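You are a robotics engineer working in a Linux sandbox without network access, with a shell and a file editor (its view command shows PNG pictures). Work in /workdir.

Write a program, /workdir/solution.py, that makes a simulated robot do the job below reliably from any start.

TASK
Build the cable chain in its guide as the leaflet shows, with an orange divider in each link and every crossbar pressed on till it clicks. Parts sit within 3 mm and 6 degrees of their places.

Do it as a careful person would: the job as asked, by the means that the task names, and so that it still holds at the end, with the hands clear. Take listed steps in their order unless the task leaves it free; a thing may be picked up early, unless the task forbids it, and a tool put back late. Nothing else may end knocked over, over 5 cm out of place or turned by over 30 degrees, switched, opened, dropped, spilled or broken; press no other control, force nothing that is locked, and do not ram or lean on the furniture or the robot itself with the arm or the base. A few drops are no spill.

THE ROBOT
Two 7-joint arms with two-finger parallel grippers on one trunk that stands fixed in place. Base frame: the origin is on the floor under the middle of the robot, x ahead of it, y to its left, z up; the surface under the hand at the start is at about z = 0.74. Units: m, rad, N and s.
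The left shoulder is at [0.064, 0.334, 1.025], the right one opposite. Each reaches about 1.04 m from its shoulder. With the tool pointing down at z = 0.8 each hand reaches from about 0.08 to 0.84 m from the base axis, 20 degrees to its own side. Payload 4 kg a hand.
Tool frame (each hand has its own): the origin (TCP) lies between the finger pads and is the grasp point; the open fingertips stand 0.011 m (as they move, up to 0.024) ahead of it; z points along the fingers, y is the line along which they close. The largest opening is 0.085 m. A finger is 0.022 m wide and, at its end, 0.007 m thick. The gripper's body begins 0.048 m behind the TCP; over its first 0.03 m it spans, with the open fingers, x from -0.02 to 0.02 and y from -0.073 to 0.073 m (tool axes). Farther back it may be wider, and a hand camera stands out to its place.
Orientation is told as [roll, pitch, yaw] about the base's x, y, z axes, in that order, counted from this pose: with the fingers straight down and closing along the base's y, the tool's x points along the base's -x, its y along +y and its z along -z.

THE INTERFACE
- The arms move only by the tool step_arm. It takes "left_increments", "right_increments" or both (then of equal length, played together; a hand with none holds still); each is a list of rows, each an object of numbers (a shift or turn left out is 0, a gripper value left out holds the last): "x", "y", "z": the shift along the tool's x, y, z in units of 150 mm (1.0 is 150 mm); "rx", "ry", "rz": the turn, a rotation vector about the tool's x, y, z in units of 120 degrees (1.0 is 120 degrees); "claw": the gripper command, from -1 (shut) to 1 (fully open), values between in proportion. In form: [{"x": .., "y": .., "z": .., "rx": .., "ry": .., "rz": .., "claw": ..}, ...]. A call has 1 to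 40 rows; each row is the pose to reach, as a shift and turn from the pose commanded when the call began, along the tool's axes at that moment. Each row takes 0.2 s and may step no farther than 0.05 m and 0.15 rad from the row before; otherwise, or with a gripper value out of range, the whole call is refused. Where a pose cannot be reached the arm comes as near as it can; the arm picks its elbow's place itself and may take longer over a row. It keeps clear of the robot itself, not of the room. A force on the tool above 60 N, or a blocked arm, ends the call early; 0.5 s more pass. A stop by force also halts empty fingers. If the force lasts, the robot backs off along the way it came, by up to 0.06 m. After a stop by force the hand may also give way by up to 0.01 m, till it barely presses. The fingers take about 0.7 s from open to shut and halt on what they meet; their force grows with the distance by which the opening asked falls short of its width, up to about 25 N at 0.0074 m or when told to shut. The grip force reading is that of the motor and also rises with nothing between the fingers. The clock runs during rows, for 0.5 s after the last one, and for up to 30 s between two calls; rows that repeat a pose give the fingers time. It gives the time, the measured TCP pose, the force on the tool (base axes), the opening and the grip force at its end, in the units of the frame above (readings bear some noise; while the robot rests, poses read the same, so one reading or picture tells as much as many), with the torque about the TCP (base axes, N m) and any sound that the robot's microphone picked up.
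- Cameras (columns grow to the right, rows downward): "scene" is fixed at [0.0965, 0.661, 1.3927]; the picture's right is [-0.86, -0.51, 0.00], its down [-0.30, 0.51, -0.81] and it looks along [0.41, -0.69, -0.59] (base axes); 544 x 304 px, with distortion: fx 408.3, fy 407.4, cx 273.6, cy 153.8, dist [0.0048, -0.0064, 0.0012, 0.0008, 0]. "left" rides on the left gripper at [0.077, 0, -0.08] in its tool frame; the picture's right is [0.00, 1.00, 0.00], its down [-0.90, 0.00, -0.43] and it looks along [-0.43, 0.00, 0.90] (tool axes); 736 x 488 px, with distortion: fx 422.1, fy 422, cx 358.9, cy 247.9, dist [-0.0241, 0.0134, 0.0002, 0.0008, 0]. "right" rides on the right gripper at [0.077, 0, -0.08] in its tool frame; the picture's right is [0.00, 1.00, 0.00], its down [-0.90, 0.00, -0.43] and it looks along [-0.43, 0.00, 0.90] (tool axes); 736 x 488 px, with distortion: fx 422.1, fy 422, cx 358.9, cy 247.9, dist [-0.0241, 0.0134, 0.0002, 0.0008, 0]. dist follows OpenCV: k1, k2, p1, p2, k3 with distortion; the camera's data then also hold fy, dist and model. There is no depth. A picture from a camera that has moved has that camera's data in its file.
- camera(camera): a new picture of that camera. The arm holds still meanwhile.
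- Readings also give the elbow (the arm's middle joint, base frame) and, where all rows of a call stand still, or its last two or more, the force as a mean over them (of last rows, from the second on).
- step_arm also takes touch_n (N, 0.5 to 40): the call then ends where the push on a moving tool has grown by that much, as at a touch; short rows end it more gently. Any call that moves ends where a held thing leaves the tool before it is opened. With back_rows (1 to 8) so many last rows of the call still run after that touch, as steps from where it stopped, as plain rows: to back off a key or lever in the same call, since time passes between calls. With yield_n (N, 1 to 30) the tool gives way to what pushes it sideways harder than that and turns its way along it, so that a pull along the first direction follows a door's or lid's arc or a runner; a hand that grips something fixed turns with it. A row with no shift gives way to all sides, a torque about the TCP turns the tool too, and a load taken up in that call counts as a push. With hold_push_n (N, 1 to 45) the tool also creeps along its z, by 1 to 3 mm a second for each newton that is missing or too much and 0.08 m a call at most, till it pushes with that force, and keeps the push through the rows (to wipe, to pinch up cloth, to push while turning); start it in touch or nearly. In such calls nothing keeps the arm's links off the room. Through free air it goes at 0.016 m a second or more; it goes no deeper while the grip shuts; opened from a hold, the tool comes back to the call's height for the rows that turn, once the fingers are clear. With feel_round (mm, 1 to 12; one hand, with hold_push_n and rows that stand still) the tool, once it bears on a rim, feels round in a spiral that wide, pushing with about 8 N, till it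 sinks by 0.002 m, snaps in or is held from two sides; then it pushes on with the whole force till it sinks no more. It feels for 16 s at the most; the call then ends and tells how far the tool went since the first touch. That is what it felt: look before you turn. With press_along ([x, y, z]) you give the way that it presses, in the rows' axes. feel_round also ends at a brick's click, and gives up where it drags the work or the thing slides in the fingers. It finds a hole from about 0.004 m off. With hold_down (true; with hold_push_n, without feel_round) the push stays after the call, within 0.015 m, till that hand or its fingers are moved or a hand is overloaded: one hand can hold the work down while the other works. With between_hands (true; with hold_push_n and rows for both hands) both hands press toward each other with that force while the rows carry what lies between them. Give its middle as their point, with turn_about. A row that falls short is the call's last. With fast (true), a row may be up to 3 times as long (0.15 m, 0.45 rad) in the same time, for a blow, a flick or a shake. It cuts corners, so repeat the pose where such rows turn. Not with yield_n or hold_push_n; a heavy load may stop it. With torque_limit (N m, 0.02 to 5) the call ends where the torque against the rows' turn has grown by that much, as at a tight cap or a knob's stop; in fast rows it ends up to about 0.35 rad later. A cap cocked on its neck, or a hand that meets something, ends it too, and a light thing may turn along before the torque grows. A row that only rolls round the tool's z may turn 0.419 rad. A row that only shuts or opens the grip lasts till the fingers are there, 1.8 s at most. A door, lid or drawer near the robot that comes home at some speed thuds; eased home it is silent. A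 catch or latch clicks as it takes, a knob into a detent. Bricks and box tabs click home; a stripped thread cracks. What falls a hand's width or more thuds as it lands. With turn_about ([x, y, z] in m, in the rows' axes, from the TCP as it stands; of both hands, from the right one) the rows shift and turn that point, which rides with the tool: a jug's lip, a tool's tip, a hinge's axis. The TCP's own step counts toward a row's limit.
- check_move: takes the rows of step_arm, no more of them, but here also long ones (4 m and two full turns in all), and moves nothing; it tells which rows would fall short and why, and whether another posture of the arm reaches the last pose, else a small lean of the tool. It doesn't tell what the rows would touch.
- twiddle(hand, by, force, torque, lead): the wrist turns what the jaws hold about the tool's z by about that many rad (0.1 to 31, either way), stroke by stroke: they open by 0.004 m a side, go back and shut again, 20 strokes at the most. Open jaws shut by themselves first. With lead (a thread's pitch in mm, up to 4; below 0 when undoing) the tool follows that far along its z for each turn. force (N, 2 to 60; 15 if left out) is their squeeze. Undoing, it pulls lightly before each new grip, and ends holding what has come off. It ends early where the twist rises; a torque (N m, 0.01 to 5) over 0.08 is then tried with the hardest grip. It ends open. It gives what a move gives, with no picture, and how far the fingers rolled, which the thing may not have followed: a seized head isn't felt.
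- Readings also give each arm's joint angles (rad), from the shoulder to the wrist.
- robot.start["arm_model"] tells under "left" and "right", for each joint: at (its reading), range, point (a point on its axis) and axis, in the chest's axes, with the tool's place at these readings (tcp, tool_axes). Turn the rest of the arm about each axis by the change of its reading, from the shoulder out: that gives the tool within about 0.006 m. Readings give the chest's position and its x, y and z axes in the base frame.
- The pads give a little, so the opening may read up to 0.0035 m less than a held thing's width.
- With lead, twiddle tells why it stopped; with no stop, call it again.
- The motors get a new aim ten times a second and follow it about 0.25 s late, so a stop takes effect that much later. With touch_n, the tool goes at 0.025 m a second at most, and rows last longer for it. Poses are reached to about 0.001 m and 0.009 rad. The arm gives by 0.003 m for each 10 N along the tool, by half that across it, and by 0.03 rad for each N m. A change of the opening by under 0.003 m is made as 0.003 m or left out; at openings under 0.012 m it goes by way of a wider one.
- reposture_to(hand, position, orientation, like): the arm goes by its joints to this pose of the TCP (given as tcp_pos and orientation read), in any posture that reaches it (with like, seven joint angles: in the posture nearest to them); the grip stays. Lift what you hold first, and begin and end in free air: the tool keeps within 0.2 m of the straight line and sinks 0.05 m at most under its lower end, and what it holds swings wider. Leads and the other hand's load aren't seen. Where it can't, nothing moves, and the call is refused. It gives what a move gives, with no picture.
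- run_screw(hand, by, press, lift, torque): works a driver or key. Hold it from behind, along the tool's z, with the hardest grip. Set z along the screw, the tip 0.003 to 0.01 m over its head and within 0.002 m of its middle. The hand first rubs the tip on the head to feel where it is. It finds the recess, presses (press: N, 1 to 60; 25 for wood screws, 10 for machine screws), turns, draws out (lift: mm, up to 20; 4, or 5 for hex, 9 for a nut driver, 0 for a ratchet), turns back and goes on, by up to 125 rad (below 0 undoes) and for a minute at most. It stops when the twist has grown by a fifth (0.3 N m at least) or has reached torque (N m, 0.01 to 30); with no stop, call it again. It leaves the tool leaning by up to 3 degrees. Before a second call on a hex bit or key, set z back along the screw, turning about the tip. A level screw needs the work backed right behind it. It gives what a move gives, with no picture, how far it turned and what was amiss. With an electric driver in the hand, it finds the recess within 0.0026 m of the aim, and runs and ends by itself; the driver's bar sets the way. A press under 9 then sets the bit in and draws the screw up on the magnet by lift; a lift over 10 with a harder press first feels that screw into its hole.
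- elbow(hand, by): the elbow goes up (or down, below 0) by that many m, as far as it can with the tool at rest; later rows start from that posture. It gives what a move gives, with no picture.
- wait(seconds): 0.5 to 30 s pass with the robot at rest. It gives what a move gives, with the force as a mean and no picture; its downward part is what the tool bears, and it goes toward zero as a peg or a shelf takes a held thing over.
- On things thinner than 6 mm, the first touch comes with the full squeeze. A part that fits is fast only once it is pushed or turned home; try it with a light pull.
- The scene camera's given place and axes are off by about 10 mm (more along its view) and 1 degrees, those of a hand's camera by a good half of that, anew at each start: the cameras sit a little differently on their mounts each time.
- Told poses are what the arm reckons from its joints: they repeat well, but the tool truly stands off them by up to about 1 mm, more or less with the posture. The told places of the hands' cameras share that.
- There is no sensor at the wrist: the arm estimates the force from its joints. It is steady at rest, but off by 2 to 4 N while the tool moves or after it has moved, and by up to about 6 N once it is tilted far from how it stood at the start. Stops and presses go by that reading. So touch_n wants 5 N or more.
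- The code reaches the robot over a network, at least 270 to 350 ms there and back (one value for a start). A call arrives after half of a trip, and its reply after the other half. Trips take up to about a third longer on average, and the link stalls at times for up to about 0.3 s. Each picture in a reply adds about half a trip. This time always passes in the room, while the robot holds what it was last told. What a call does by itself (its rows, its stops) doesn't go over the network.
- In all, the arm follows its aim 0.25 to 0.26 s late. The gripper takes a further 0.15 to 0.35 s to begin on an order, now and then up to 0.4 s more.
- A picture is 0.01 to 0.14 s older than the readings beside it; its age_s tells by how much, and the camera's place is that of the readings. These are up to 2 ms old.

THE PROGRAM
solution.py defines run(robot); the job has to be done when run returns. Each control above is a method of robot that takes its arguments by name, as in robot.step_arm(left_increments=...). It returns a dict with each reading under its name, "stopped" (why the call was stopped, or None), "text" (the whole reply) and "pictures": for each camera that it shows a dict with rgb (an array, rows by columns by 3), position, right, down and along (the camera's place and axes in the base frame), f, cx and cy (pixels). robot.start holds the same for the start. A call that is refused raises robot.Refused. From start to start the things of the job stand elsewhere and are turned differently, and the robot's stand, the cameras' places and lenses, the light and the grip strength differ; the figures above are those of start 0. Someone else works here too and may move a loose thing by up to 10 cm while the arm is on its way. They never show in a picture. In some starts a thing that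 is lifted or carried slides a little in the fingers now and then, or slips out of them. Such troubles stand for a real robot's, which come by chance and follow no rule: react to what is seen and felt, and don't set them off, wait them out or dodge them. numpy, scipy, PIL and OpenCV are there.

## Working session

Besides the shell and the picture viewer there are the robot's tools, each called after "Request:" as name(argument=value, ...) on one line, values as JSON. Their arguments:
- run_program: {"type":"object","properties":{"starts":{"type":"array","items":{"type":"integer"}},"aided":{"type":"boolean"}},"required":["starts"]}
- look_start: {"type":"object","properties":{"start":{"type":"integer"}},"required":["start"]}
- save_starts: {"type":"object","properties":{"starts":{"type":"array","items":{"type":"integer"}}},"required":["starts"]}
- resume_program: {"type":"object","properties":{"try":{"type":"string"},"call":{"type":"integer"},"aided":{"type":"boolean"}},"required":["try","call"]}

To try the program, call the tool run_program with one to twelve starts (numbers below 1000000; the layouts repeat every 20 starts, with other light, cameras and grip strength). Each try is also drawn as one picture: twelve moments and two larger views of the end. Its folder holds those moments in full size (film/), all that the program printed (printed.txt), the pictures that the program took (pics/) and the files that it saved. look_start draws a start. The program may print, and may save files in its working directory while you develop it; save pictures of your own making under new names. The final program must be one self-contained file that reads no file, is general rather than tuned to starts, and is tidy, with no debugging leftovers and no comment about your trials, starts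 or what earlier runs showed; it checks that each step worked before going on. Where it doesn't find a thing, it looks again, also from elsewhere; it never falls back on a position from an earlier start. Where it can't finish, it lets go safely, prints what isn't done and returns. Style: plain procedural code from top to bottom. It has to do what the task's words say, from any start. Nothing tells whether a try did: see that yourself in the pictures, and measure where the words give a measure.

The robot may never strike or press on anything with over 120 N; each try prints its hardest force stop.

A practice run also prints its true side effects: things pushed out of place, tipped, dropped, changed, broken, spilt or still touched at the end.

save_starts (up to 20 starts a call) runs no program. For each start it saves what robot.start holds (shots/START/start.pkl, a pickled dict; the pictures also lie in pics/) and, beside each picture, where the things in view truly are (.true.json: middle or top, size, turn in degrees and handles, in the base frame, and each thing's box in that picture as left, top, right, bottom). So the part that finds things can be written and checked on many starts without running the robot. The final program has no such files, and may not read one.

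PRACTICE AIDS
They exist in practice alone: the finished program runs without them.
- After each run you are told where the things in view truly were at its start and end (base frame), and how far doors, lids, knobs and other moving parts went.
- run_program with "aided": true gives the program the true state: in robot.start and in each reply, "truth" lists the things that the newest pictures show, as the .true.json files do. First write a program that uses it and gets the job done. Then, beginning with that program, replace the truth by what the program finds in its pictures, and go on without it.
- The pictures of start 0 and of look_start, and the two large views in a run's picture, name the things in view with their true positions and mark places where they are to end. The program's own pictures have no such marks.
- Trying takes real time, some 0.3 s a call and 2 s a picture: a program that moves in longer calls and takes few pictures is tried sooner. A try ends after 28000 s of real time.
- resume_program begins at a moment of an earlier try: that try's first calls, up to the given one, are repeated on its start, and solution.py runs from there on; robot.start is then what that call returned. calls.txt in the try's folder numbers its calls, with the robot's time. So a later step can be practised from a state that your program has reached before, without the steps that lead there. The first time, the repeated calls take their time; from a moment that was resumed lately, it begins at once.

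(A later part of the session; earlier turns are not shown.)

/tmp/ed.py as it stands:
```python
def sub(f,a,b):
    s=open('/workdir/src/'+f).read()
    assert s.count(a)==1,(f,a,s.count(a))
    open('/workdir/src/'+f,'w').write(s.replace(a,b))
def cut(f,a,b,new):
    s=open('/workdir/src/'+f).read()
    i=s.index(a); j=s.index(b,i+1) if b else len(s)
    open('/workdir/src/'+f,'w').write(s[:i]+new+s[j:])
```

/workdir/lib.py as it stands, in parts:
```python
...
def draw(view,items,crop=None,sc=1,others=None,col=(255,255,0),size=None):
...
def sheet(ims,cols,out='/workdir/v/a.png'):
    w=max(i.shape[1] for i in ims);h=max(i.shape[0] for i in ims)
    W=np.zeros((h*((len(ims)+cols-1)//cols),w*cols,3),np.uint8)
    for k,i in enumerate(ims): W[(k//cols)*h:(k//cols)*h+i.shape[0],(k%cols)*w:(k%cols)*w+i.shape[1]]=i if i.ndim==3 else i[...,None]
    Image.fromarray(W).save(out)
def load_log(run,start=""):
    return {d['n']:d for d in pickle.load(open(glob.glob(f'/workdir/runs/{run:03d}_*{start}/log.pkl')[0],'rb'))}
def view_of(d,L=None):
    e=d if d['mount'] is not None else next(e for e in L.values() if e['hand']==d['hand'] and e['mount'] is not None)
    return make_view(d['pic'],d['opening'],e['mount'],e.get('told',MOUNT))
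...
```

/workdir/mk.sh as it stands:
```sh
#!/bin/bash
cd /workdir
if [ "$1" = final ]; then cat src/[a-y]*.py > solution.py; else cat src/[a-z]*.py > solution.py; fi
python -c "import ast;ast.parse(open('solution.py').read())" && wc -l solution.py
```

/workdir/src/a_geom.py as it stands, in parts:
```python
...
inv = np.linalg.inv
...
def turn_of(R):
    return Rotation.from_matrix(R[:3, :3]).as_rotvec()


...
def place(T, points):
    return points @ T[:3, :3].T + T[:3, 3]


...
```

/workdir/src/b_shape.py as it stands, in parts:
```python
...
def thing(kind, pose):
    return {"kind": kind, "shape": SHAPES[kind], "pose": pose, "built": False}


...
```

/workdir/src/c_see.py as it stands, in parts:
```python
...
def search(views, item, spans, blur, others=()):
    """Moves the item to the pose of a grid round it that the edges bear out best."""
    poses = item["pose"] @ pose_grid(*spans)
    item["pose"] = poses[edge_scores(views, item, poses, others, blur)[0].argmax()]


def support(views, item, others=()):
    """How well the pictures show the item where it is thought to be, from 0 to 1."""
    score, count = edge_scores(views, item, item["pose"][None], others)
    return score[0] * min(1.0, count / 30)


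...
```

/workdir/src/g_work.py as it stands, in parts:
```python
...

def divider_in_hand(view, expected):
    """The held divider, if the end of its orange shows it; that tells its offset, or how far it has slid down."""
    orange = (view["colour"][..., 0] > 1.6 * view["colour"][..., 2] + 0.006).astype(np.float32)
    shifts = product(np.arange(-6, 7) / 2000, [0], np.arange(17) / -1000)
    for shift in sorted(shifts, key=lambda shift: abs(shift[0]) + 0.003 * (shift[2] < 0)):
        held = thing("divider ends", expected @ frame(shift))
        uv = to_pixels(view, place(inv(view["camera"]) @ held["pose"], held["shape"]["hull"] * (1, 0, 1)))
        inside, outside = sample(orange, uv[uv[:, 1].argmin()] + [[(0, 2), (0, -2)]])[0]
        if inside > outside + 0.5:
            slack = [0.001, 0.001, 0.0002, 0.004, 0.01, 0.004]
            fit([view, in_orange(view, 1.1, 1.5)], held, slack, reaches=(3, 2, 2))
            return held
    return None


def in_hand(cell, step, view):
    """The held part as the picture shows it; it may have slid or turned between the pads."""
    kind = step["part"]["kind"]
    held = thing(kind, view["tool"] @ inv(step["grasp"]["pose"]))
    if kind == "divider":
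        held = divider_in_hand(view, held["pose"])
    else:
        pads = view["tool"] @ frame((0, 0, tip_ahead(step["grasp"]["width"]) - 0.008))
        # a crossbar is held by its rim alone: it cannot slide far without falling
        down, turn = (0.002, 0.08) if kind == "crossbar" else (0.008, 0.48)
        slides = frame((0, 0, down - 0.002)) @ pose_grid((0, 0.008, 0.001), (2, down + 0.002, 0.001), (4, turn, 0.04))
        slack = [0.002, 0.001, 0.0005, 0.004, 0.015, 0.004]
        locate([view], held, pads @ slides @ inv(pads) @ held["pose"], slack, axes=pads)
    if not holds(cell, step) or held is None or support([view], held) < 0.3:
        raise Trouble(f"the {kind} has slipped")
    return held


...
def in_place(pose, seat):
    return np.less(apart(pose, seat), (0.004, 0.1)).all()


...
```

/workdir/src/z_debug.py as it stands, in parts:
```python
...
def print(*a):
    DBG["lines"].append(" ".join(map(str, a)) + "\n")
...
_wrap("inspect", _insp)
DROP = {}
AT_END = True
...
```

Request:
run_program(starts=[241,261,281,301,154,177,160,179], aided=true)

```text
start 241: the program ran to its end; ended at 1494 s after 568 calls; force stops 0; side effects: none; picture: runs/033_start241/film.png
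truly, at the start (base frame, m): chain link middle [0.527, 0.176, 0.757], turned 133.0 degrees; divider middle [0.506, -0.388, 0.763], turned -88.0 degrees; chain link middle [0.784, 0.081, 0.757], turned -79.0 degrees; divider middle [0.548, -0.387, 0.763], turned -88.0 degrees; chain link middle [0.526, -0.151, 0.757], turned 50.0 degrees; divider middle [0.59, -0.385, 0.763], turned -88.0 degrees; chain link middle [0.527, -0.021, 0.757], turned -163.0 degrees; divider middle [0.632, -0.384, 0.763], turned -88.0 degrees; chain link middle [0.561, -0.271, 0.757], turned -18.0 degrees; divider middle [0.674, -0.382, 0.763], turned -88.0 degrees; end bracket middle [0.698, 0.247, 0.757], turned -160.0 degrees; crossbar middle [0.567, -0.462, 0.747], turned 86.0 degrees; crossbar middle [0.473, -0.529, 0.747], turned -165.0 degrees; crossbar middle [0.737, -0.406, 0.747], turned -157.0 degrees; crossbar middle [0.653, -0.275, 0.748], turned -18.0 degrees; crossbar middle [0.9, -0.516, 0.747], turned 54.0 degrees
truly, at the end (base frame, m): chain link middle [0.703, 0.013, 0.761], turned -90.0 degrees; divider middle [0.704, -0.239, 0.763], turned -90.0 degrees; chain link middle [0.704, -0.043, 0.761], turned -90.0 degrees; divider middle [0.704, -0.183, 0.763], turned -90.0 degrees; chain link middle [0.704, -0.155, 0.761], turned -90.0 degrees; divider middle [0.704, -0.127, 0.763], turned -90.0 degrees; chain link middle [0.704, -0.099, 0.761], turned -90.0 degrees; divider middle [0.704, -0.072, 0.763], turned -90.0 degrees; chain link middle [0.704, -0.211, 0.761], turned -90.0 degrees; divider middle [0.704, -0.015, 0.763], turned 90.0 degrees; end bracket middle [0.704, -0.26, 0.761], turned -90.0 degrees; crossbar middle [0.704, -0.127, 0.776], turned 90.0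 degrees; crossbar middle [0.704, -0.183, 0.776], turned -90.0 degrees; crossbar middle [0.704, -0.071, 0.776], turned -90.0 degrees; crossbar middle [0.703, -0.015, 0.776], turned 90.0 degrees; crossbar middle [0.704, -0.239, 0.776], turned 90.0 degrees
truly, parts that move: brown mailer right front ear turns from 90 (shut) to 0 (open) degrees: -0 at the start, -0 to -0 on the way, -0 at the end; brown mailer right inner wall turns from 90 (shut) to 0 (open) degrees: 0 at the start, 0 to 0 on the way, 0 at the end; brown mailer right lid wing turns from 90 (shut) to 0 (open) degrees: 0 at the start, 0 to 0 on the way, 0 at the end; brown mailer right wall top turns from 90 (shut) to 0 (open) degrees: 0 at the start, 0 to 0 on the way, 0 at the end; brown mailer right outer wall turns from 90 (shut) to 0 (open) degrees: -0 at the start, -0 to -0 on the way, -0 at the end
divider 1: the divider has slipped
crossbar 4: the crossbar is not in the fingers
The chain is built.
inspect l0.39/167 l0.38/163 l0.40/184 l0.39/163 l0.29/133 e0.60/157 d0.30/13 d0.44/14 d0.39/14 d0.43/13 d0.33/13 c0.76/58 c0.62/58 c0.74/59 c0.72/57 c0.75/83

start 261: the program ran to its end; ended at 1390 s after 547 calls; force stops 0; side effects: none; picture: runs/033_start261/film.png
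truly, at the start (base frame, m): chain link middle [0.527, 0.176, 0.757], turned 133.0 degrees; divider middle [0.506, -0.388, 0.763], turned -88.0 degrees; chain link middle [0.784, 0.081, 0.757], turned -79.0 degrees; divider middle [0.548, -0.387, 0.763], turned -88.0 degrees; chain link middle [0.526, -0.151, 0.757], turned 50.0 degrees; divider middle [0.59, -0.385, 0.763], turned -88.0 degrees; chain link middle [0.527, -0.021, 0.757], turned -163.0 degrees; divider middle [0.632, -0.384, 0.763], turned -88.0 degrees; chain link middle [0.561, -0.271, 0.757], turned -18.0 degrees; divider middle [0.674, -0.382, 0.763], turned -88.0 degrees; end bracket middle [0.698, 0.247, 0.757], turned -160.0 degrees; crossbar middle [0.567, -0.462, 0.747], turned 86.0 degrees; crossbar middle [0.473, -0.529, 0.747], turned -165.0 degrees; crossbar middle [0.737, -0.406, 0.747], turned -157.0 degrees; crossbar middle [0.653, -0.275, 0.748], turned -18.0 degrees; crossbar middle [0.9, -0.516, 0.747], turned 54.0 degrees
truly, at the end (base frame, m): chain link middle [0.703, 0.012, 0.761], turned -90.0 degrees; divider middle [0.704, -0.24, 0.763], turned -90.0 degrees; chain link middle [0.704, -0.043, 0.761], turned -90.0 degrees; divider middle [0.704, -0.184, 0.763], turned -90.0 degrees; chain link middle [0.704, -0.156, 0.761], turned -90.0 degrees; divider middle [0.704, -0.128, 0.763], turned -90.0 degrees; chain link middle [0.704, -0.099, 0.761], turned -90.0 degrees; divider middle [0.704, -0.072, 0.763], turned -90.0 degrees; chain link middle [0.704, -0.211, 0.761], turned -90.0 degrees; divider middle [0.704, -0.015, 0.763], turned 90.0 degrees; end bracket middle [0.704, -0.261, 0.761], turned -90.0 degrees; crossbar middle [0.704, -0.127, 0.776], turned 90.0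 degrees; crossbar middle [0.704, -0.184, 0.776], turned -90.0 degrees; crossbar middle [0.704, -0.071, 0.776], turned -90.0 degrees; crossbar middle [0.704, -0.016, 0.776], turned 90.0 degrees; crossbar middle [0.704, -0.239, 0.776], turned 90.0 degrees
truly, parts that move: brown mailer right front ear turns from 90 (shut) to 0 (open) degrees: -0 at the start, -0 to -0 on the way, -0 at the end; brown mailer right inner wall turns from 90 (shut) to 0 (open) degrees: 0 at the start, 0 to 0 on the way, 0 at the end
divider 1: the divider has slipped
divider 5: the divider does not sit right
The chain is built.
inspect l0.39/164 l0.41/162 l0.41/183 l0.42/163 l0.29/136 e0.60/157 d0.20/16 d0.44/14 d0.45/14 d0.33/13 c0.73/59 c0.63/58 c0.77/86 c0.76/58 d0.34/13 c0.78/83

start 281: the program ran to its end; ended at 1187 s after 470 calls; force stops 0; side effects: none; picture: runs/033_start281/film.png
truly, at the start (base frame, m): chain link middle [0.527, 0.176, 0.757], turned 133.0 degrees; divider middle [0.506, -0.388, 0.763], turned -88.0 degrees; chain link middle [0.784, 0.081, 0.757], turned -79.0 degrees; divider middle [0.548, -0.387, 0.763], turned -88.0 degrees; chain link middle [0.526, -0.151, 0.757], turned 50.0 degrees; divider middle [0.59, -0.385, 0.763], turned -88.0 degrees; chain link middle [0.527, -0.021, 0.757], turned -163.0 degrees; divider middle [0.632, -0.384, 0.763], turned -88.0 degrees; chain link middle [0.561, -0.271, 0.757], turned -18.0 degrees; divider middle [0.674, -0.382, 0.763], turned -88.0 degrees; end bracket middle [0.698, 0.247, 0.757], turned -160.0 degrees; crossbar middle [0.567, -0.462, 0.747], turned 86.0 degrees; crossbar middle [0.473, -0.529, 0.747], turned -165.0 degrees; crossbar middle [0.737, -0.406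, 0.747], turned -157.0 degrees; crossbar middle [0.653, -0.275, 0.748], turned -18.0 degrees; crossbar middle [0.9, -0.516, 0.747], turned 54.0 degrees
truly, at the end (base frame, m): chain link middle [0.703, 0.012, 0.761], turned -90.0 degrees; divider middle [0.704, -0.241, 0.763], turned -90.0 degrees; chain link middle [0.704, -0.044, 0.761], turned -90.0 degrees; divider middle [0.704, -0.185, 0.763], turned -89.0 degrees; chain link middle [0.704, -0.157, 0.761], turned -90.0 degrees; divider middle [0.704, -0.129, 0.763], turned -90.0 degrees; chain link middle [0.704, -0.1, 0.761], turned -90.0 degrees; divider middle [0.704, -0.072, 0.763], turned -90.0 degrees; chain link middle [0.704, -0.212, 0.761], turned -90.0 degrees; divider middle [0.704, -0.016, 0.763], turned -90.0 degrees; end bracket middle [0.704, -0.262, 0.761], turned -90.0 degrees; crossbar middle [0.704, -0.128, 0.776], turned 90.0 degrees; crossbar middle [0.704, -0.185, 0.776], turned -90.0 degrees; crossbar middle [0.704, -0.072, 0.776], turned -90.0 degrees; crossbar middle [0.704, -0.016, 0.776], turned 90.0 degrees; crossbar middle [0.704, -0.24, 0.776], turned 90.0 degrees
truly, parts that move: brown mailer right front ear turns from 90 (shut) to 0 (open) degrees: -0 at the start, -0 to -0 on the way, -0 at the end; brown mailer right inner wall turns from 90 (shut) to 0 (open) degrees: 0 at the start, 0 to 0 on the way, 0 at the end; brown mailer right wall top turns from 90 (shut) to 0 (open) degrees: 0 at the start, 0 to 0 on the way, 0 at the end; brown mailer right outer wall turns from 90 (shut) to 0 (open) degrees: -0 at the start, -0 to -0 on the way, -0 at the end; brown mailer right lid wing turns from 90 (shut) to 0 (open) degrees: 0 at the start, 0 to 0 on the way, 0 at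 the end
divider 4: the divider has slipped
The chain is built.
inspect d0.32/12 d0.37/14 d0.48/14 l0.38/132 l0.35/142 l0.43/173 l0.41/162 l0.29/136 e0.60/157 d0.42/13 d0.30/14 c0.61/45 c0.77/58 c0.74/44 c0.76/58 c0.77/83

start 301: the program ran to its end; ended at 1140 s after 451 calls; force stops 0; side effects: none; picture: runs/033_start301/film.png
truly, at the start (base frame, m): chain link middle [0.527, 0.176, 0.757], turned 133.0 degrees; divider middle [0.506, -0.388, 0.763], turned -88.0 degrees; chain link middle [0.784, 0.081, 0.757], turned -79.0 degrees; divider middle [0.548, -0.387, 0.763], turned -88.0 degrees; chain link middle [0.526, -0.151, 0.757], turned 50.0 degrees; divider middle [0.59, -0.385, 0.763], turned -88.0 degrees; chain link middle [0.527, -0.021, 0.757], turned -163.0 degrees; divider middle [0.632, -0.384, 0.763], turned -88.0 degrees; chain link middle [0.561, -0.271, 0.757], turned -18.0 degrees; divider middle [0.674, -0.382, 0.763], turned -88.0 degrees; end bracket middle [0.698, 0.247, 0.757], turned -160.0 degrees; crossbar middle [0.567, -0.462, 0.747], turned 86.0 degrees; crossbar middle [0.473, -0.529, 0.747], turned -165.0 degrees; crossbar middle [0.737, -0.406, 0.747], turned -157.0 degrees; crossbar middle [0.653, -0.275, 0.748], turned -18.0 degrees; divider rest middle [0.59, -0.385, 0.748], turned -88.0 degrees
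truly, at the end (base frame, m): chain link middle [0.703, 0.012, 0.761], turned -90.0 degrees; divider middle [0.704, -0.241, 0.763], turned -89.0 degrees; chain link middle [0.704, -0.044, 0.761], turned -90.0 degrees; divider middle [0.704, -0.185, 0.763], turned -90.0 degrees; chain link middle [0.704, -0.157, 0.761], turned -90.0 degrees; divider middle [0.704, -0.129, 0.763], turned -90.0 degrees; chain link middle [0.704, -0.1, 0.761], turned -90.0 degrees; divider middle [0.704, -0.072, 0.763], turned -90.0 degrees; chain link middle [0.704, -0.213, 0.761], turned -90.0 degrees; divider middle [0.704, -0.016, 0.763], turned -90.0 degrees; end bracket middle [0.704, -0.263, 0.761], turned -90.0 degrees; crossbar middle [0.704, -0.128, 0.776], turned 90.0 degrees; crossbar middle [0.704, -0.185, 0.776], turned -90.0 degrees; crossbar middle [0.704, -0.072, 0.776], turned -90.0 degrees; crossbar middle [0.704, -0.016, 0.776], turned 90.0 degrees; crossbar middle [0.704, -0.241, 0.776], turned 90.0 degrees
truly, parts that move: brown mailer right front ear turns from 90 (shut) to 0 (open) degrees: -0 at the start, -0 to -0 on the way, -0 at the end; brown mailer right inner wall turns from 90 (shut) to 0 (open) degrees: 0 at the start, 0 to 0 on the way, 0 at the end; brown mailer right wall top turns from 90 (shut) to 0 (open) degrees: 0 at the start, 0 to 0 on the way, 0 at the end; brown mailer right outer wall turns from 90 (shut) to 0 (open) degrees: -0 at the start, -0 to -0 on the way, -0 at the end
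The chain is built.
inspect d0.42/12 d0.60/14 d0.59/14 d0.65/13 d0.41/13 l0.45/167 l0.48/163 l0.42/134 l0.48/165 l0.46/183 e0.66/157 c0.72/87 c0.61/58 c0.74/58 c0.71/59 c0.72/83

start 154: the program ran to its end; ended at 1651 s after 627 calls; force stops 0; side effects: none; picture: runs/033_start154/film.png
truly, at the start (base frame, m): chain link middle [0.644, 0.327, 0.757], turned -36.0 degrees; divider middle [0.519, -0.312, 0.763], turned -75.0 degrees; chain link middle [0.557, 0.081, 0.757], turned 84.0 degrees; divider middle [0.559, -0.301, 0.763], turned -75.0 degrees; chain link middle [0.58, -0.025, 0.757], turned 175.0 degrees; divider middle [0.6, -0.29, 0.763], turned -75.0 degrees; chain link middle [0.55, -0.111, 0.757], turned 3.0 degrees; divider middle [0.641, -0.28, 0.763], turned -75.0 degrees; chain link middle [0.518, -0.192, 0.757], turned 1.0 degrees; divider middle [0.681, -0.269, 0.763], turned -75.0 degrees; end bracket middle [0.774, 0.32, 0.757], turned 74.0 degrees; crossbar middle [0.645, -0.175, 0.747], turned -148.0 degrees; crossbar middle [0.668, -0.376, 0.747], turned 85.0 degrees; crossbar middle [0.729, -0.411, 0.747], turned 167.0 degrees; crossbar middle [0.631, -0.441, 0.747], turned 102.0 degrees; crossbar middle [0.879, -0.41, 0.747], turned 168.0 degrees
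truly, at the end (base frame, m): chain link middle [0.703, 0.112, 0.761], turned -90.0 degrees; divider middle [0.704, -0.14, 0.763], turned -90.0 degrees; chain link middle [0.704, 0.057, 0.761], turned -90.0 degrees; divider middle [0.704, -0.084, 0.763], turned 90.0 degrees; chain link middle [0.704, 0.001, 0.761], turned -90.0 degrees; divider middle [0.704, -0.027, 0.763], turned -90.0 degrees; chain link middle [0.704, -0.056, 0.761], turned -90.0 degrees; divider middle [0.704, 0.028, 0.763], turned -90.0 degrees; chain link middle [0.704, -0.112, 0.761], turned -90.0 degrees; divider middle [0.704, 0.084, 0.763], turned -90.0 degrees; end bracket middle [0.704, -0.162, 0.761], turned -90.0 degrees; crossbar middle [0.704, 0.084, 0.776], turned -90.0 degrees; crossbar middle [0.704, 0.029, 0.776], turned -90.0 degrees; crossbar middle [0.704, -0.084, 0.776], turned -90.0 degrees; crossbar middle [0.704, -0.14, 0.776], turned -90.0 degrees; crossbar middle [0.704, -0.027, 0.776], turned 90.0 degrees
truly, parts that move: brown mailer right inner wall turns from 90 (shut) to 0 (open) degrees: 0 at the start, 0 to 0 on the way, 0 at the end; brown mailer right lid wing turns from 90 (shut) to 0 (open) degrees: 0 at the start, 0 to 0 on the way, 0 at the end; brown mailer right back ear turns from 90 (shut) to 0 (open) degrees: 0 at the start, 0 to 0 on the way, 0 at the end
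divider 4: the divider has slipped
crossbar 2: the crossbar is not in the fingers
crossbar 3: the right arm was stopped: stopped in row 6 (right hand): the held thing left the tool; the commanded pose is now the measured one
The chain is built.
inspect d0.39/15 d0.63/14 d0.57/14 l0.40/183 l0.41/163 l0.36/136 l0.45/166 l0.41/167 e0.63/157 d0.48/14 d0.34/14 c0.66/59 c0.75/59 c0.77/83 c0.75/86 c0.73/57

start 177: the program ran to its end; ended at 1069 s after 410 calls; force stops 0; side effects: none; picture: runs/033_start177/film.png
truly, at the start (base frame, m): chain link middle [0.599, 0.192, 0.757], turned -152.0 degrees; divider middle [0.563, -0.294, 0.763], turned -88.0 degrees; chain link middle [0.561, 0.071, 0.757], turned 1.0 degrees; divider middle [0.605, -0.293, 0.763], turned -88.0 degrees; chain link middle [0.542, -0.028, 0.757], turned 177.0 degrees; divider middle [0.647, -0.291, 0.763], turned -88.0 degrees; chain link middle [0.528, -0.124, 0.757], turned 5.0 degrees; divider middle [0.689, -0.29, 0.763], turned -88.0 degrees; chain link middle [0.904, -0.227, 0.757], turned 153.0 degrees; divider middle [0.731, -0.288, 0.763], turned -88.0 degrees; end bracket middle [0.664, 0.337, 0.757], turned -150.0 degrees; crossbar middle [0.511, -0.38, 0.747], turned 93.0 degrees; crossbar middle [0.64, -0.347, 0.747], turned -101.0 degrees; crossbar middle [0.648, -0.412, 0.747], turned 99.0 degrees; crossbar middle [0.492, -0.209, 0.747], turned -122.0 degrees; crossbar middle [0.796, -0.363, 0.747], turned -160.0 degrees
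truly, at the end (base frame, m): chain link middle [0.703, 0.112, 0.761], turned -90.0 degrees; divider middle [0.704, -0.141, 0.763], turned -90.0 degrees; chain link middle [0.704, 0.056, 0.761], turned -90.0 degrees; divider middle [0.704, -0.084, 0.763], turned -90.0 degrees; chain link middle [0.704, 0.0, 0.761], turned -90.0 degrees; divider middle [0.704, -0.028, 0.763], turned -90.0 degrees; chain link middle [0.704, -0.056, 0.761], turned -90.0 degrees; divider middle [0.704, 0.028, 0.763], turned -90.0 degrees; chain link middle [0.704, -0.112, 0.761], turned -90.0 degrees; divider middle [0.703, 0.084, 0.763], turned 90.0 degrees; end bracket middle [0.704, -0.162, 0.761], turned -90.0 degrees; crossbar middle [0.704, -0.084, 0.776], turned -90.0 degrees; crossbar middle [0.704, 0.028, 0.776], turned 90.0 degrees; crossbar middle [0.704, -0.14, 0.776], turned 90.0 degrees; crossbar middle [0.703, 0.084, 0.776], turned -90.0 degrees; crossbar middle [0.704, -0.028, 0.776], turned -90.0 degrees
link 5: the link is no longer where it was
The chain is built.
inspect l0.45/165 l0.43/167 l0.44/163 l0.45/183 d0.39/13 d0.51/14 d0.59/14 d0.50/13 d0.39/13 e0.65/157 c0.70/57 c0.68/58 c0.62/59 c0.72/86 c0.76/58 l0.39/133

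start 160: the program ran to its end; ended at 925 s after 367 calls; force stops 0; side effects: none; picture: runs/033_start160/film.png
truly, at the start (base frame, m): chain link middle [0.363, 0.195, 0.757], turned 132.0 degrees; divider middle [0.351, -0.282, 0.763], turned -88.0 degrees; chain link middle [0.363, 0.075, 0.757], turned 166.0 degrees; divider middle [0.393, -0.281, 0.763], turned -88.0 degrees; chain link middle [0.375, -0.011, 0.757], turned 175.0 degrees; divider middle [0.435, -0.28, 0.763], turned -88.0 degrees; chain link middle [0.336, -0.105, 0.757], turned 18.0 degrees; divider middle [0.477, -0.279, 0.763], turned -88.0 degrees; chain link middle [0.374, -0.2, 0.757], turned -179.0 degrees; divider middle [0.519, -0.278, 0.763], turned -88.0 degrees; end bracket middle [0.591, 0.291, 0.757], turned 142.0 degrees; crossbar middle [0.273, -0.245, 0.747], turned 1.0 degrees; crossbar middle [0.468, -0.383, 0.747], turned -87.0 degrees; crossbar middle [0.619, -0.299, 0.747], turned 36.0 degrees; crossbar middle [0.352, -0.397, 0.747], turned -161.0 degrees; crossbar middle [0.586, -0.372, 0.747], turned -111.0 degrees
truly, at the end (base frame, m): chain link middle [0.503, 0.112, 0.761], turned -90.0 degrees; divider middle [0.502, -0.14, 0.763], turned -90.0 degrees; chain link middle [0.503, 0.057, 0.761], turned -90.0 degrees; divider middle [0.503, -0.084, 0.763], turned -90.0 degrees; chain link middle [0.503, 0.001, 0.761], turned -90.0 degrees; divider middle [0.503, -0.027, 0.763], turned -90.0 degrees; chain link middle [0.503, -0.055, 0.761], turned -90.0 degrees; divider middle [0.503, 0.029, 0.763], turned -90.0 degrees; chain link middle [0.503, -0.112, 0.761], turned -90.0 degrees; divider middle [0.503, 0.085, 0.763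], turned -90.0 degrees; end bracket middle [0.502, -0.162, 0.761], turned -90.0 degrees; crossbar middle [0.503, 0.084, 0.776], turned -90.0 degrees; crossbar middle [0.503, -0.027, 0.776], turned -90.0 degrees; crossbar middle [0.503, 0.028, 0.776], turned 90.0 degrees; crossbar middle [0.503, -0.083, 0.776], turned -90.0 degrees; crossbar middle [0.502, -0.14, 0.776], turned -90.0 degrees
crossbar 3: the crossbar is not in the fingers
The chain is built.
inspect d0.49/15 d0.46/14 d0.54/13 d0.56/12 d0.29/8 l0.42/135 l0.46/167 l0.45/171 l0.48/176 l0.53/191 e0.76/137 c0.61/62 c0.57/61 c0.65/61 c0.63/90 c0.68/85

start 179: the program ran to its end; ended at 1663 s after 602 calls; force stops 0; side effects: none; picture: runs/033_start179/film.png
truly, at the start (base frame, m): chain link middle [0.518, 0.279, 0.757], turned -71.0 degrees; divider middle [0.567, -0.322, 0.763], turned -87.0 degrees; chain link middle [0.559, 0.082, 0.757], turned -35.0 degrees; divider middle [0.609, -0.319, 0.763], turned -87.0 degrees; chain link middle [0.573, -0.025, 0.757], turned -179.0 degrees; divider middle [0.651, -0.317, 0.763], turned -87.0 degrees; chain link middle [0.551, -0.121, 0.757], turned -175.0 degrees; divider middle [0.692, -0.315, 0.763], turned -87.0 degrees; chain link middle [0.564, -0.208, 0.757], turned -172.0 degrees; divider middle [0.734, -0.313, 0.763], turned -87.0 degrees; end bracket middle [0.669, 0.284, 0.757], turned -150.0 degrees; crossbar middle [0.692, -0.398, 0.747], turned -135.0 degrees; crossbar middle [0.846, -0.419, 0.747], turned -56.0 degrees; crossbar middle [0.571, -0.437, 0.747], turned 55.0 degrees; crossbar middle [0.473, -0.215, 0.747], turned -130.0 degrees; crossbar middle [0.787, -0.218, 0.747], turned 16.0 degrees
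truly, at the end (base frame, m): chain link middle [0.703, 0.112, 0.761], turned -90.0 degrees; divider middle [0.704, -0.141, 0.763], turned -90.0 degrees; chain link middle [0.704, 0.055, 0.761], turned -90.0 degrees; divider middle [0.704, -0.085, 0.763], turned -90.0 degrees; chain link middle [0.704, -0.001, 0.761], turned -90.0 degrees; divider middle [0.704, -0.029, 0.763], turned -90.0 degrees; chain link middle [0.704, -0.057, 0.761], turned -90.0 degrees; divider middle [0.704, 0.027, 0.763], turned -90.0 degrees; chain link middle [0.704, -0.113, 0.761], turned -90.0 degrees; divider middle [0.704, 0.083, 0.763], turned 90.0 degrees; end bracket middle [0.704, -0.163, 0.761], turned -90.0 degrees; crossbar middle [0.704, -0.029, 0.776], turned 90.0 degrees; crossbar middle [0.704, -0.085, 0.776], turned 90.0 degrees; crossbar middle [0.704, -0.141, 0.776], turned -90.0 degrees; crossbar middle [0.703, 0.084, 0.776], turned -90.0 degrees; crossbar middle [0.704, 0.027, 0.776], turned 90.0 degrees
link 3: the link is no longer where it was
crossbar 2: the right arm was stopped: stopped in row 15 (right hand): the held thing left the tool; the commanded pose is now the measured one
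crossbar 2: the right arm was stopped: stopped in row 5 (right hand): the held thing left the tool; the commanded pose is now the measured one
crossbar 2: the right arm was stopped: stopped in row 17 (right hand): the held thing left the tool; the commanded pose is now the measured one
The chain is built.
inspect l0.43/155 l0.44/177 d0.29/13 d0.60/14 d0.55/14 d0.55/13 d0.37/13 l0.48/163 l0.39/133 e0.66/157 c0.62/52 l0.45/163 c0.71/83 c0.73/57 c0.70/86 c0.68/51
```

```bash
cd /workdir; for s in 241 261 281 154; do echo "--- $s"; grep -B5 -A5 "has slipped\|sit right" runs/033_start$s/full.txt | cut -c1-150; done; echo; grep -h -A5 "drag" runs/033_start*/full.txt | grep "drag\|feel 7\|anyhow" | cut -c1-130
```

```text
--- 241
   feel 8 short 1.1 off [-0.15  0.22] F [-2.4, -0.3, 1.8]  
  #30 seated 0.67 [-0.29  0.77  0.55  1.42 -0.52  0.18]
== t430 divider at [ 0.68 -0.38] right lean -15 build
  #31 spot True [-0.16  0.82  0.01] 0.64
   feel 8 short -0.0 off [0.38 0.18] F [-1.6, -0.2, 0.6]  
divider 1: the divider has slipped
   feel 7 short 3.0 off [-0.12 -0.32] F [-0.8, -1.0, 4.6]  
stock ends at 43 missing [] wall -0.585
== t542 divider at [ 0.68 -0.38] right lean -15 build
  #44 spot True [0.22 0.74 0.15] 0.63
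   feel 8 short 0.1 off [ 0.1  -0.15] F [-0.8, 0.2, 0.1]  
--- 261
   feel 8 short 1.7 off [0.43 0.49] F [0.8, 1.1, 1.4]  
  #30 seated 0.69 [-0.81 -0.45 -1.34 -0.09  0.29 -0.02]
== t410 divider at [ 0.67 -0.38] right lean -15 build
  #31 spot True [ 0.07  0.41 -0.  ] 0.68
   feel 8 short -0.3 off [-0.03  0.69] F [0.6, -0.3, 1.5]  
divider 1: the divider has slipped
   feel 7 short 2.5 off [ 0.47 -0.01] F [0.2, 1.9, 5.6]  
stock ends at 43 missing [] wall -0.585
== t522 divider at [ 0.67 -0.38] right lean -15 build
  #44 spot True [-0.17  0.34  0.06] 0.62
   feel 8 short 0.5 off [-0.19 -0.42] F [-0.6, 1.8, -1.3]  
--
   feel 8 short -0.4 off [-0.01 -0.23] F [1.3, 0.5, -0.5]  
  #57 held [-0.16  0.16  0.01 -0.   -0.67 -0.06] 0.64 0.004
   seat [-0.19  0.17  0.26 -0.    0.    0.  ]
   feel 8 short 2.2 off [-0.01  0.5 ] F [-0.2, 2.9, 2.1] stop 
  #58 seated 0.79 [ 2.19  0.32  3.61  0.11 -1.05 -0.32]
divider 5: the divider does not sit right
stock ends at 69 missing ['divider'] wall -0.585
  #69 anyhow divider 11v 0.66 [0.706, -0.239, 0.763] tilt 10 true off [ 2.06  0.66 -0.39] tilt 0
  #73 anyhow divider 4v 0.77 [0.704, -0.24, 0.762] tilt 0 true off [-0.3  -0.09 -0.71] tilt 0
== t835 crossbar at [0.5  0.07] right lean -15 build
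  #74 spot True [-0.05  0.38  1.06] 0.92
--- 281
   feel 8 short 1.5 off [-0.21 -0.04] F [-0.7, -0.4, 3.8]  
  #39 seated 0.78 [ 0.19 -0.35  1.53  0.16 -0.37 -0.24]
== t538 divider at [ 0.55 -0.39] right lean 0 build
  #40 spot True [ 0.18 -0.29  0.02] 0.63
   feel 8 short 0.0 off [ 0.   -0.07] F [-1.8, 0.9, 0.7]  
divider 4: the divider has slipped
   feel 7 short 2.8 off [ 0.4  -0.47] F [-0.7, 0.5, 6.0]  
stock ends at 52 missing [] wall -0.585
== t644 divider at [ 0.55 -0.39] right lean -0 build
  #53 spot True [-0.1  -0.06  0.12] 0.58
   feel 8 short -0.1 off [-0.26  0.04] F [1.1, -0.4, 1.3]  
--- 154
   feel 8 short 1.7 off [ 0.04 -0.06] F [-2.0, 0.8, 2.9]  
  #39 seated 0.65 [ 0.44 -0.25  1.1  -0.11  0.09  0.01]
== t568 divider at [ 0.56 -0.3 ] right lean -15 build
  #40 spot True [0.32 0.05 0.03] 0.61
   feel 8 short -0.3 off [0.08 0.2 ] F [-1.3, 3.1, -0.2]  
divider 4: the divider has slipped
   feel 7 short 2.7 off [ 0.18 -0.2 ] F [-2.3, 0.5, 5.6]  
stock ends at 52 missing [] wall -0.485
== t682 divider at [ 0.56 -0.3 ] right lean -15 build
  #53 spot True [-0.62  0.18  0.09] 0.61
   feel 8 short -0.2 off [0.08 0.34] F [-0.5, -0.1, -1.9]  

== t1128 crossbar at [ 0.9  -0.52] right lean 24 drag w0 tilt 0>0 lean>24 to [ 0.83 -0.52]
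   feel 7 short 5.4 off [ 0.74 -0.43] F [-1.9, -1.5, 5.9]  
  #95 anyhow crossbar 11v 0.87 [0.841, -0.515, 0.747] tilt 0 true off [ 3.17 -0.    0.  ] tilt 0
== t1060 crossbar at [ 0.9  -0.52] right lean 24 drag w0 tilt 0>0 lean>24 to [ 0.83 -0.52]
   feel 7 short 4.7 off [ 0.57 -0.36] F [-1.0, 0.8, 4.6]  
  #94 anyhow crossbar 11v 0.84 [0.837, -0.516, 0.747] tilt 0 true off [-0.26  0.47  0.  ] tilt 0
== t940 crossbar at [ 0.9  -0.52] right lean 27 drag w0 tilt 0>0 lean>27 to [ 0.75 -0.52]
   feel 7 short 4.7 off [0.79 0.17] F [-2.1, 1.9, 5.5]  
  #79 anyhow crossbar 11v 0.89 [0.761, -0.518, 0.747] tilt 0 true off [-0.2  -0.39  0.  ] tilt 0
== t812 crossbar at [ 0.9  -0.52] right lean 24 drag w0 tilt 0>0 lean>24 to [ 0.83 -0.52]
   feel 7 short 4.7 off [ 1.05 -0.03] F [0.1, 1.1, 6.4]  
  #66 anyhow crossbar 11v 0.86 [0.838, -0.517, 0.747] tilt 0 true off [0.81 0.   0.  ] tilt 0
```

```bash
cd /workdir && grep -B4 -A4 "left the tool" runs/033_start179/full.txt | cut -c1-150
```

```text
   feel 22 short 30.7 off [-0.1   0.31] F [-2.9, -0.5, 3.7] stop snap
== t775 crossbar at [ 0.79 -0.22] right lean -15 build
  #63 spot True [-0.69  0.63  0.24] 0.9
   feel 8 short -0.4 off [0.29 0.09] F [-1.2, 0.5, 2.2]  
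crossbar 2: the right arm was stopped: stopped in row 15 (right hand): the held thing left the tool; the commanded pose is now the measured one
stock ends at 74 missing ['crossbar'] wall -0.488
  #74 anyhow crossbar 11v 0.81 [0.451, -0.239, 0.747] tilt 0 true off [ 0.4  -0.87  0.  ] tilt 0
  #74 anyhow crossbar 11v 0.28 [0.701, 0.177, 0.745] tilt 5 true off [ -1.65  92.81 -30.71] tilt 0
  #74 anyhow crossbar 11v 0.36 [0.716, 0.441, 0.752] tilt 19 true off [ 13.11 357.3  -23.66] tilt 0
--
  #78 anyhow crossbar 4v 0.83 [0.451, -0.238, 0.747] tilt 0 true off [ 0.25 -0.47  0.  ] tilt 0
== t927 crossbar at [ 0.45 -0.24] right lean -15 build
  #79 spot True [-0.05  0.2   0.06] 0.93
   feel 8 short -0.2 off [-0.14  0.28] F [0.6, 1.6, 2.4]  
crossbar 2: the right arm was stopped: stopped in row 5 (right hand): the held thing left the tool; the commanded pose is now the measured one
stock ends at 90 missing ['crossbar'] wall -0.488
  #90 anyhow crossbar 11v 0.92 [0.5, -0.235, 0.747] tilt 0 true off [-0.08 -1.2   0.  ] tilt 0
  #90 anyhow crossbar 11v 0.19 [0.701, 0.177, 0.747] tilt 0 true off [ -1.71  92.54 -29.  ] tilt 0
  #90 anyhow crossbar 11v 0.16 [0.697, -0.197, 0.75] tilt 8 true off [196.64  37.21   3.36] tilt 0
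--
  #94 anyhow crossbar 4v 0.85 [0.5, -0.235, 0.747] tilt 0 true off [ 0.27 -1.03  0.  ] tilt 0
== t1097 crossbar at [ 0.5  -0.24] right lean -15 build
  #95 spot True [-0.05 -0.26 -0.01] 0.94
   feel 8 short 0.1 off [-0.15 -0.44] F [-0.3, 1.8, 0.8]  
crossbar 2: the right arm was stopped: stopped in row 17 (right hand): the held thing left the tool; the commanded pose is now the measured one
stock ends at 106 missing ['crossbar'] wall -0.488
  #106 anyhow crossbar 11v 0.55 [0.592, -0.132, 0.749] tilt 64 true off [0.62 1.71 0.27] tilt 90
  #106 anyhow crossbar 11v 0.35 [0.716, 0.432, 0.769] tilt 137 true off [ 12.65 347.61  -7.5 ] tilt 0
  #106 anyhow crossbar 11v 0.36 [0.586, 0.433, 0.767] tilt 132 true off [-117.24  349.08   -9.41] tilt 0
```

```bash
cd /workdir && cat > t44.py <<'E'
from lib import *
ims=[]
for st,n in ((241,32),(241,45),(261,32),(261,45),(281,41),(281,54),(154,41),(154,54)):
    L=load_log(33,st); d=L[n]; im=d['pic']['rgb'][::-1,::-1]
    ims.append(cv2.resize(im[60:260,277:477],None,fx=1.9,fy=1.9,interpolation=cv2.INTER_CUBIC))
    t=[t for t in d['truth'] if t['name']=='divider' and t['centre'][2]>0.79]
    v=view_of(d,L)
    print(st,n,d['opening'],[((place(inv(v['tool']),np.array(t['centre']))*1000).round(1),t['tilt'],t['yaw']) for t in t])
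sheet(ims,4)
E
python t44.py
```

```text
241 32 0.004 [(array([-4.2, -0.9, 23.5]), 0, -90.0)]
241 45 0.004 [(array([-2.3, -1. , 23.4]), 0, 90.0)]
261 32 0.004 [(array([-3.8,  0.3, 22.8]), 0, -90.0)]
261 45 0.004 [(array([-1.4,  0.3, 22.7]), 0, 90.0)]
281 41 0.0041 [(array([-1.6, -0.7, 21.4]), 0, -90.0)]
281 54 0.0041 [(array([ 1. ,  0.3, 21.4]), 0, -90.0)]
154 41 0.0039 [(array([-3.7, -0.3, 22.6]), 0, -90.0)]
154 54 0.0039 [(array([-1. , -0.3, 22.7]), 0, 90.0)]
```

View /workdir/v/a.png

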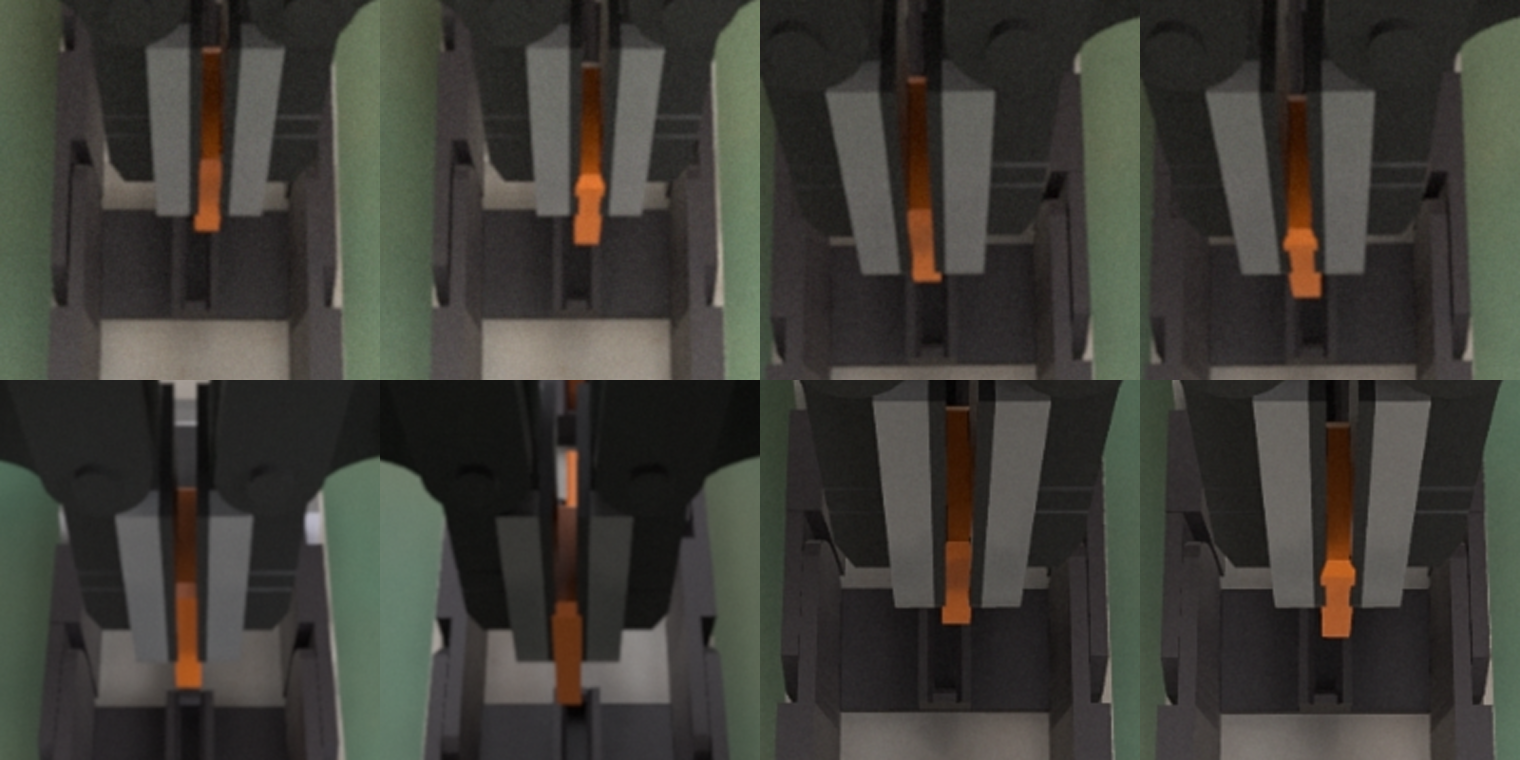

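```bash
cd /workdir && cat > t45.py <<'E'
from lib import *
def six(A, B):
    D = inv(A) @ B
    return np.r_[D[:3, 3] * 1000, np.degrees(turn_of(D))]
ims=[]
for st,n,lean in ((241,32,-15),(261,32,-15),(281,41,0),(154,41,-15)):
    L=load_log(33,st); d=L[n]; v=view_of(d,L)
    G=[x for x in L[n+13]['notes'] if x[0]=='held'][0][3]
    exp=v['tool']@inv(G)
    print(st,'expected centre in tool',(place(inv(G),np.array([0,0,0.015]))*1000).round(1), [l for l in open(f'runs/033_start{st}/full.txt') if f'#{n+13} held' in l])
    h=divider_in_hand(v,exp)
    print('  ',None if h is None else (six(exp,h['pose']),support([v],h)))
    e=thing('divider ends',exp)
    ims+=[draw(v,[e],30,size=380),draw(v,[h or e],30,size=380)]
sheet(ims,4)
E
python t45.py
```

```text
241 expected centre in tool [-2.5  0.  23. ] ['  #45 held [-1.18 -0.19  0.01  0.    0.43 -0.04] 0.73 0.004\n']
   (array([ 0.402, -0.21 ,  0.002, -0.003, -0.024, -0.058]), np.float64(0.09146857718333018))
261 expected centre in tool [-2.5  0.  23. ] ['  #45 held [-0.99 -0.65  0.02  0.    0.46 -0.  ] 0.64 0.004\n']
   (array([ 0.808, -0.654, -0.021,  0.005, -0.242, -0.008]), np.float64(0.2030248069921261))
281 expected centre in tool [ 0.   0.  20.8] ['  #54 held [-1.58  0.18  0.02 -0.    0.41 -0.  ] 0.49 0.0041\n']
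   (array([ 0.092,  0.018,  0.022,  0.003,  0.145, -0.   ]), np.float64(0.08270984528848348))
154 expected centre in tool [-2.5  0.  23. ] ['  #54 held [-1.12 -0.15 -0.01 -0.   -0.05  0.  ] 0.85 0.0039\n']
   (array([ 0.277, -0.102,  0.023, -0.002,  0.023,  0.001]), np.float64(0.15261464662876942))
```

View /workdir/v/a.png

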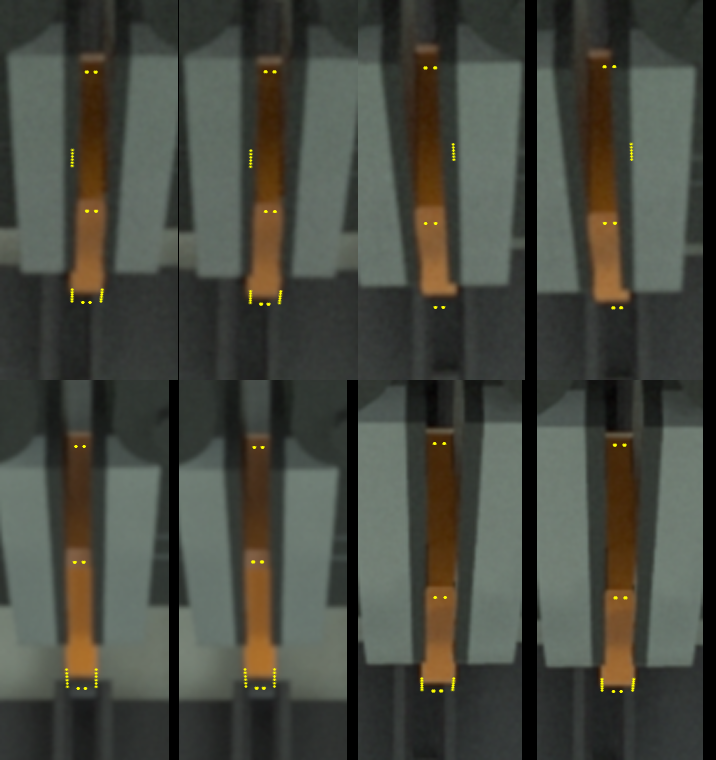

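```bash
cd /workdir && cp src/g_work.py /tmp/g_old.py && python - <<'E'
exec(open('/tmp/ed.py').read())
sub('g_work.py','''        if inside > outside + 0.5:
            slack''','''        if inside > outside + 0.5:
            search([view], held, [(2, 0.003, 0.0005) if shift[2] else (0, 0.002, 0.00025)], 1)
            slack''')
sub('g_work.py','(0.004, 0.1)).all()','(0.005, 0.1)).all()')
E
cat > t46.py <<'E'
from lib import *
s=open('/tmp/g_old.py').read(); exec(s[s.index('def divider_in_hand'):s.index('def in_hand')].replace('divider_in_hand','old_dih'))
def six(A, B):
    D = inv(A) @ B
    return np.r_[D[:3, 3] * 1000, np.degrees(turn_of(D))]
R=[]
for f in sorted(glob.glob('runs/0[23]*/log.pkl')):
    run=int(f[5:8]); st=int(f.split('start')[1].split('/')[0])
    if run<25: continue
    L=load_log(run,f'start{st}')
    cases=[(n,x[3]) for n,d in L.items() for x in d['notes'] if x[0]=='held' and x[1]=='divider']
    cases+=[(n-13,G) for n,G in cases if (run,st,n-13) in ((33,241,32),(33,261,32),(33,281,41),(33,154,41))]
    for n,G in cases:
        d=L[n]; v=view_of(d,L); exp=v['tool']@inv(G)
        a,b=old_dih(v,exp),divider_in_hand(v,exp)
        t=[t for t in d['truth'] or [] if t['name']=='divider' and t['centre'][2]>0.785]
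        tr=(place(inv(exp),np.array(t[0]['centre']))*1000-(0,0,15)) if t else np.full(3,np.nan)
        if a is None or b is None: print(run,st,n,'none',tr); continue
        sa,sb=support([v],a),support([v],b); A,B=six(exp,a['pose']),six(exp,b['pose'])
        R.append((sa,sb,A[0]-tr[0],B[0]-tr[0],B[2]-tr[2]))
        if np.abs(A-B)[:3].max()>0.3 or sb<0.4: print(run,st,n,f'{sa:.2f} {sb:.2f}',A[:3].round(1),B[:3].round(1),tr.round(1))
R=np.array(R);print(len(R),np.nanstd(R,0),np.nanmean(R,0),R.min(0))
E
python t46.py
```

```text
numpy/lib/_nanfunctions_impl.py:2015: RuntimeWarning: Degrees of freedom <= 0 for slice.
  var = nanvar(a, axis=axis, dtype=dtype, out=out, ddof=ddof,
/workdir/t46.py:22: RuntimeWarning: Mean of empty slice
  R=np.array(R);print(len(R),np.nanstd(R,0),np.nanmean(R,0),R.min(0))
Traceback (most recent call last):
  File "/workdir/t46.py", line 22, in <module>
    R=np.array(R);print(len(R),np.nanstd(R,0),np.nanmean(R,0),R.min(0))
                                                              ~~~~~^^^
ValueError: zero-size array to reduction operation minimum which has no identity
```

```bash
cd /workdir && sed -i "s/x\[1\]=='divider'\]/x[1].startswith('divider')]/" t46.py && python t46.py
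```

```text
26 98 31 0.81 0.87 [ 0.2 -0.1  0.2] [-0.5 -0.1 -0. ] [-0.5  0.6 -0.7]
26 99 53 0.67 0.71 [-0.3 -0.2 -0. ] [-0.6 -0.  -0.1] [-1.  -1.1 -1.1]
27 127 95 0.65 0.85 [-0.9 -0.   0.1] [-1.9 -0.  -0.1] [-2.5  0.1 -0.9]
28 131 102 0.64 0.63 [-0.2 -0.1 -0.1] [-0.7 -0.1 -0. ] [-0.9  1.  -0.5]
28 134 186 0.78 0.77 [0.1 0.1 0.1] [ 0.1 -0.2  0.1] [ 0.1 -0.5 -0.2]
33 154 35 0.75 0.85 [-0.8  0.   0.1] [-1.3  0.1  0. ] [-1.4  0.3  0.1]
33 154 41 0.15 0.84 [ 0.3 -0.1  0. ] [ 1.  -0.1 -0. ] [ 1.3 -0.3  0. ]
33 241 51 0.53 0.68 [-0.5  0.   0.1] [-1.2  0.1 -0. ] [-1.4  1.4 -1. ]
33 241 32 0.09 0.70 [ 0.4 -0.2  0. ] [ 1.3 -0.2 -0.1] [ 1.6 -0.9 -0.9]
33 261 48 0.33 0.54 [-0.3  0.7  0. ] [-0.9  0.7 -0. ] [-0.7  0.1 -0.6]
33 261 54 0.59 0.62 [-0.1  0.2  0.1] [-0.5  0.1 -0. ] [-0.2 -0.1 -0.8]
33 261 57 0.64 0.68 [-0.2  0.2  0. ] [-0.5  0.  -0.1] [-0.4 -0.2 -1.1]
33 261 32 0.20 0.57 [ 0.8 -0.7 -0. ] [ 1.6 -0.7  0. ] [ 1.3  0.3 -0.2]
33 281 32 0.62 0.70 [-1.6  0.   0. ] [-2.1 -0.  -0. ] [-1.8  0.6  0.1]
33 281 38 0.42 0.76 [-0.4 -0.1  0.1] [-1.2 -0.1 -0. ] [-0.8  0.9  0.3]
33 281 41 0.08 0.77 [0.1 0.  0. ] [1.8 0.  0.1] [ 1.6 -0.7 -0.7]
144 [0.142 0.101 0.817 0.769 0.687] [0.693 0.722 0.077 0.028 0.491] [ 0.083  0.4   -1.532 -1.394 -1.442]
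```

```bash
cd /workdir && sed -i 's/^DROP = {}/DROP = {"link": 0.6, "end bracket": 0.6}/' src/z_debug.py && ./mk.sh
```

```text
1909 solution.py
```

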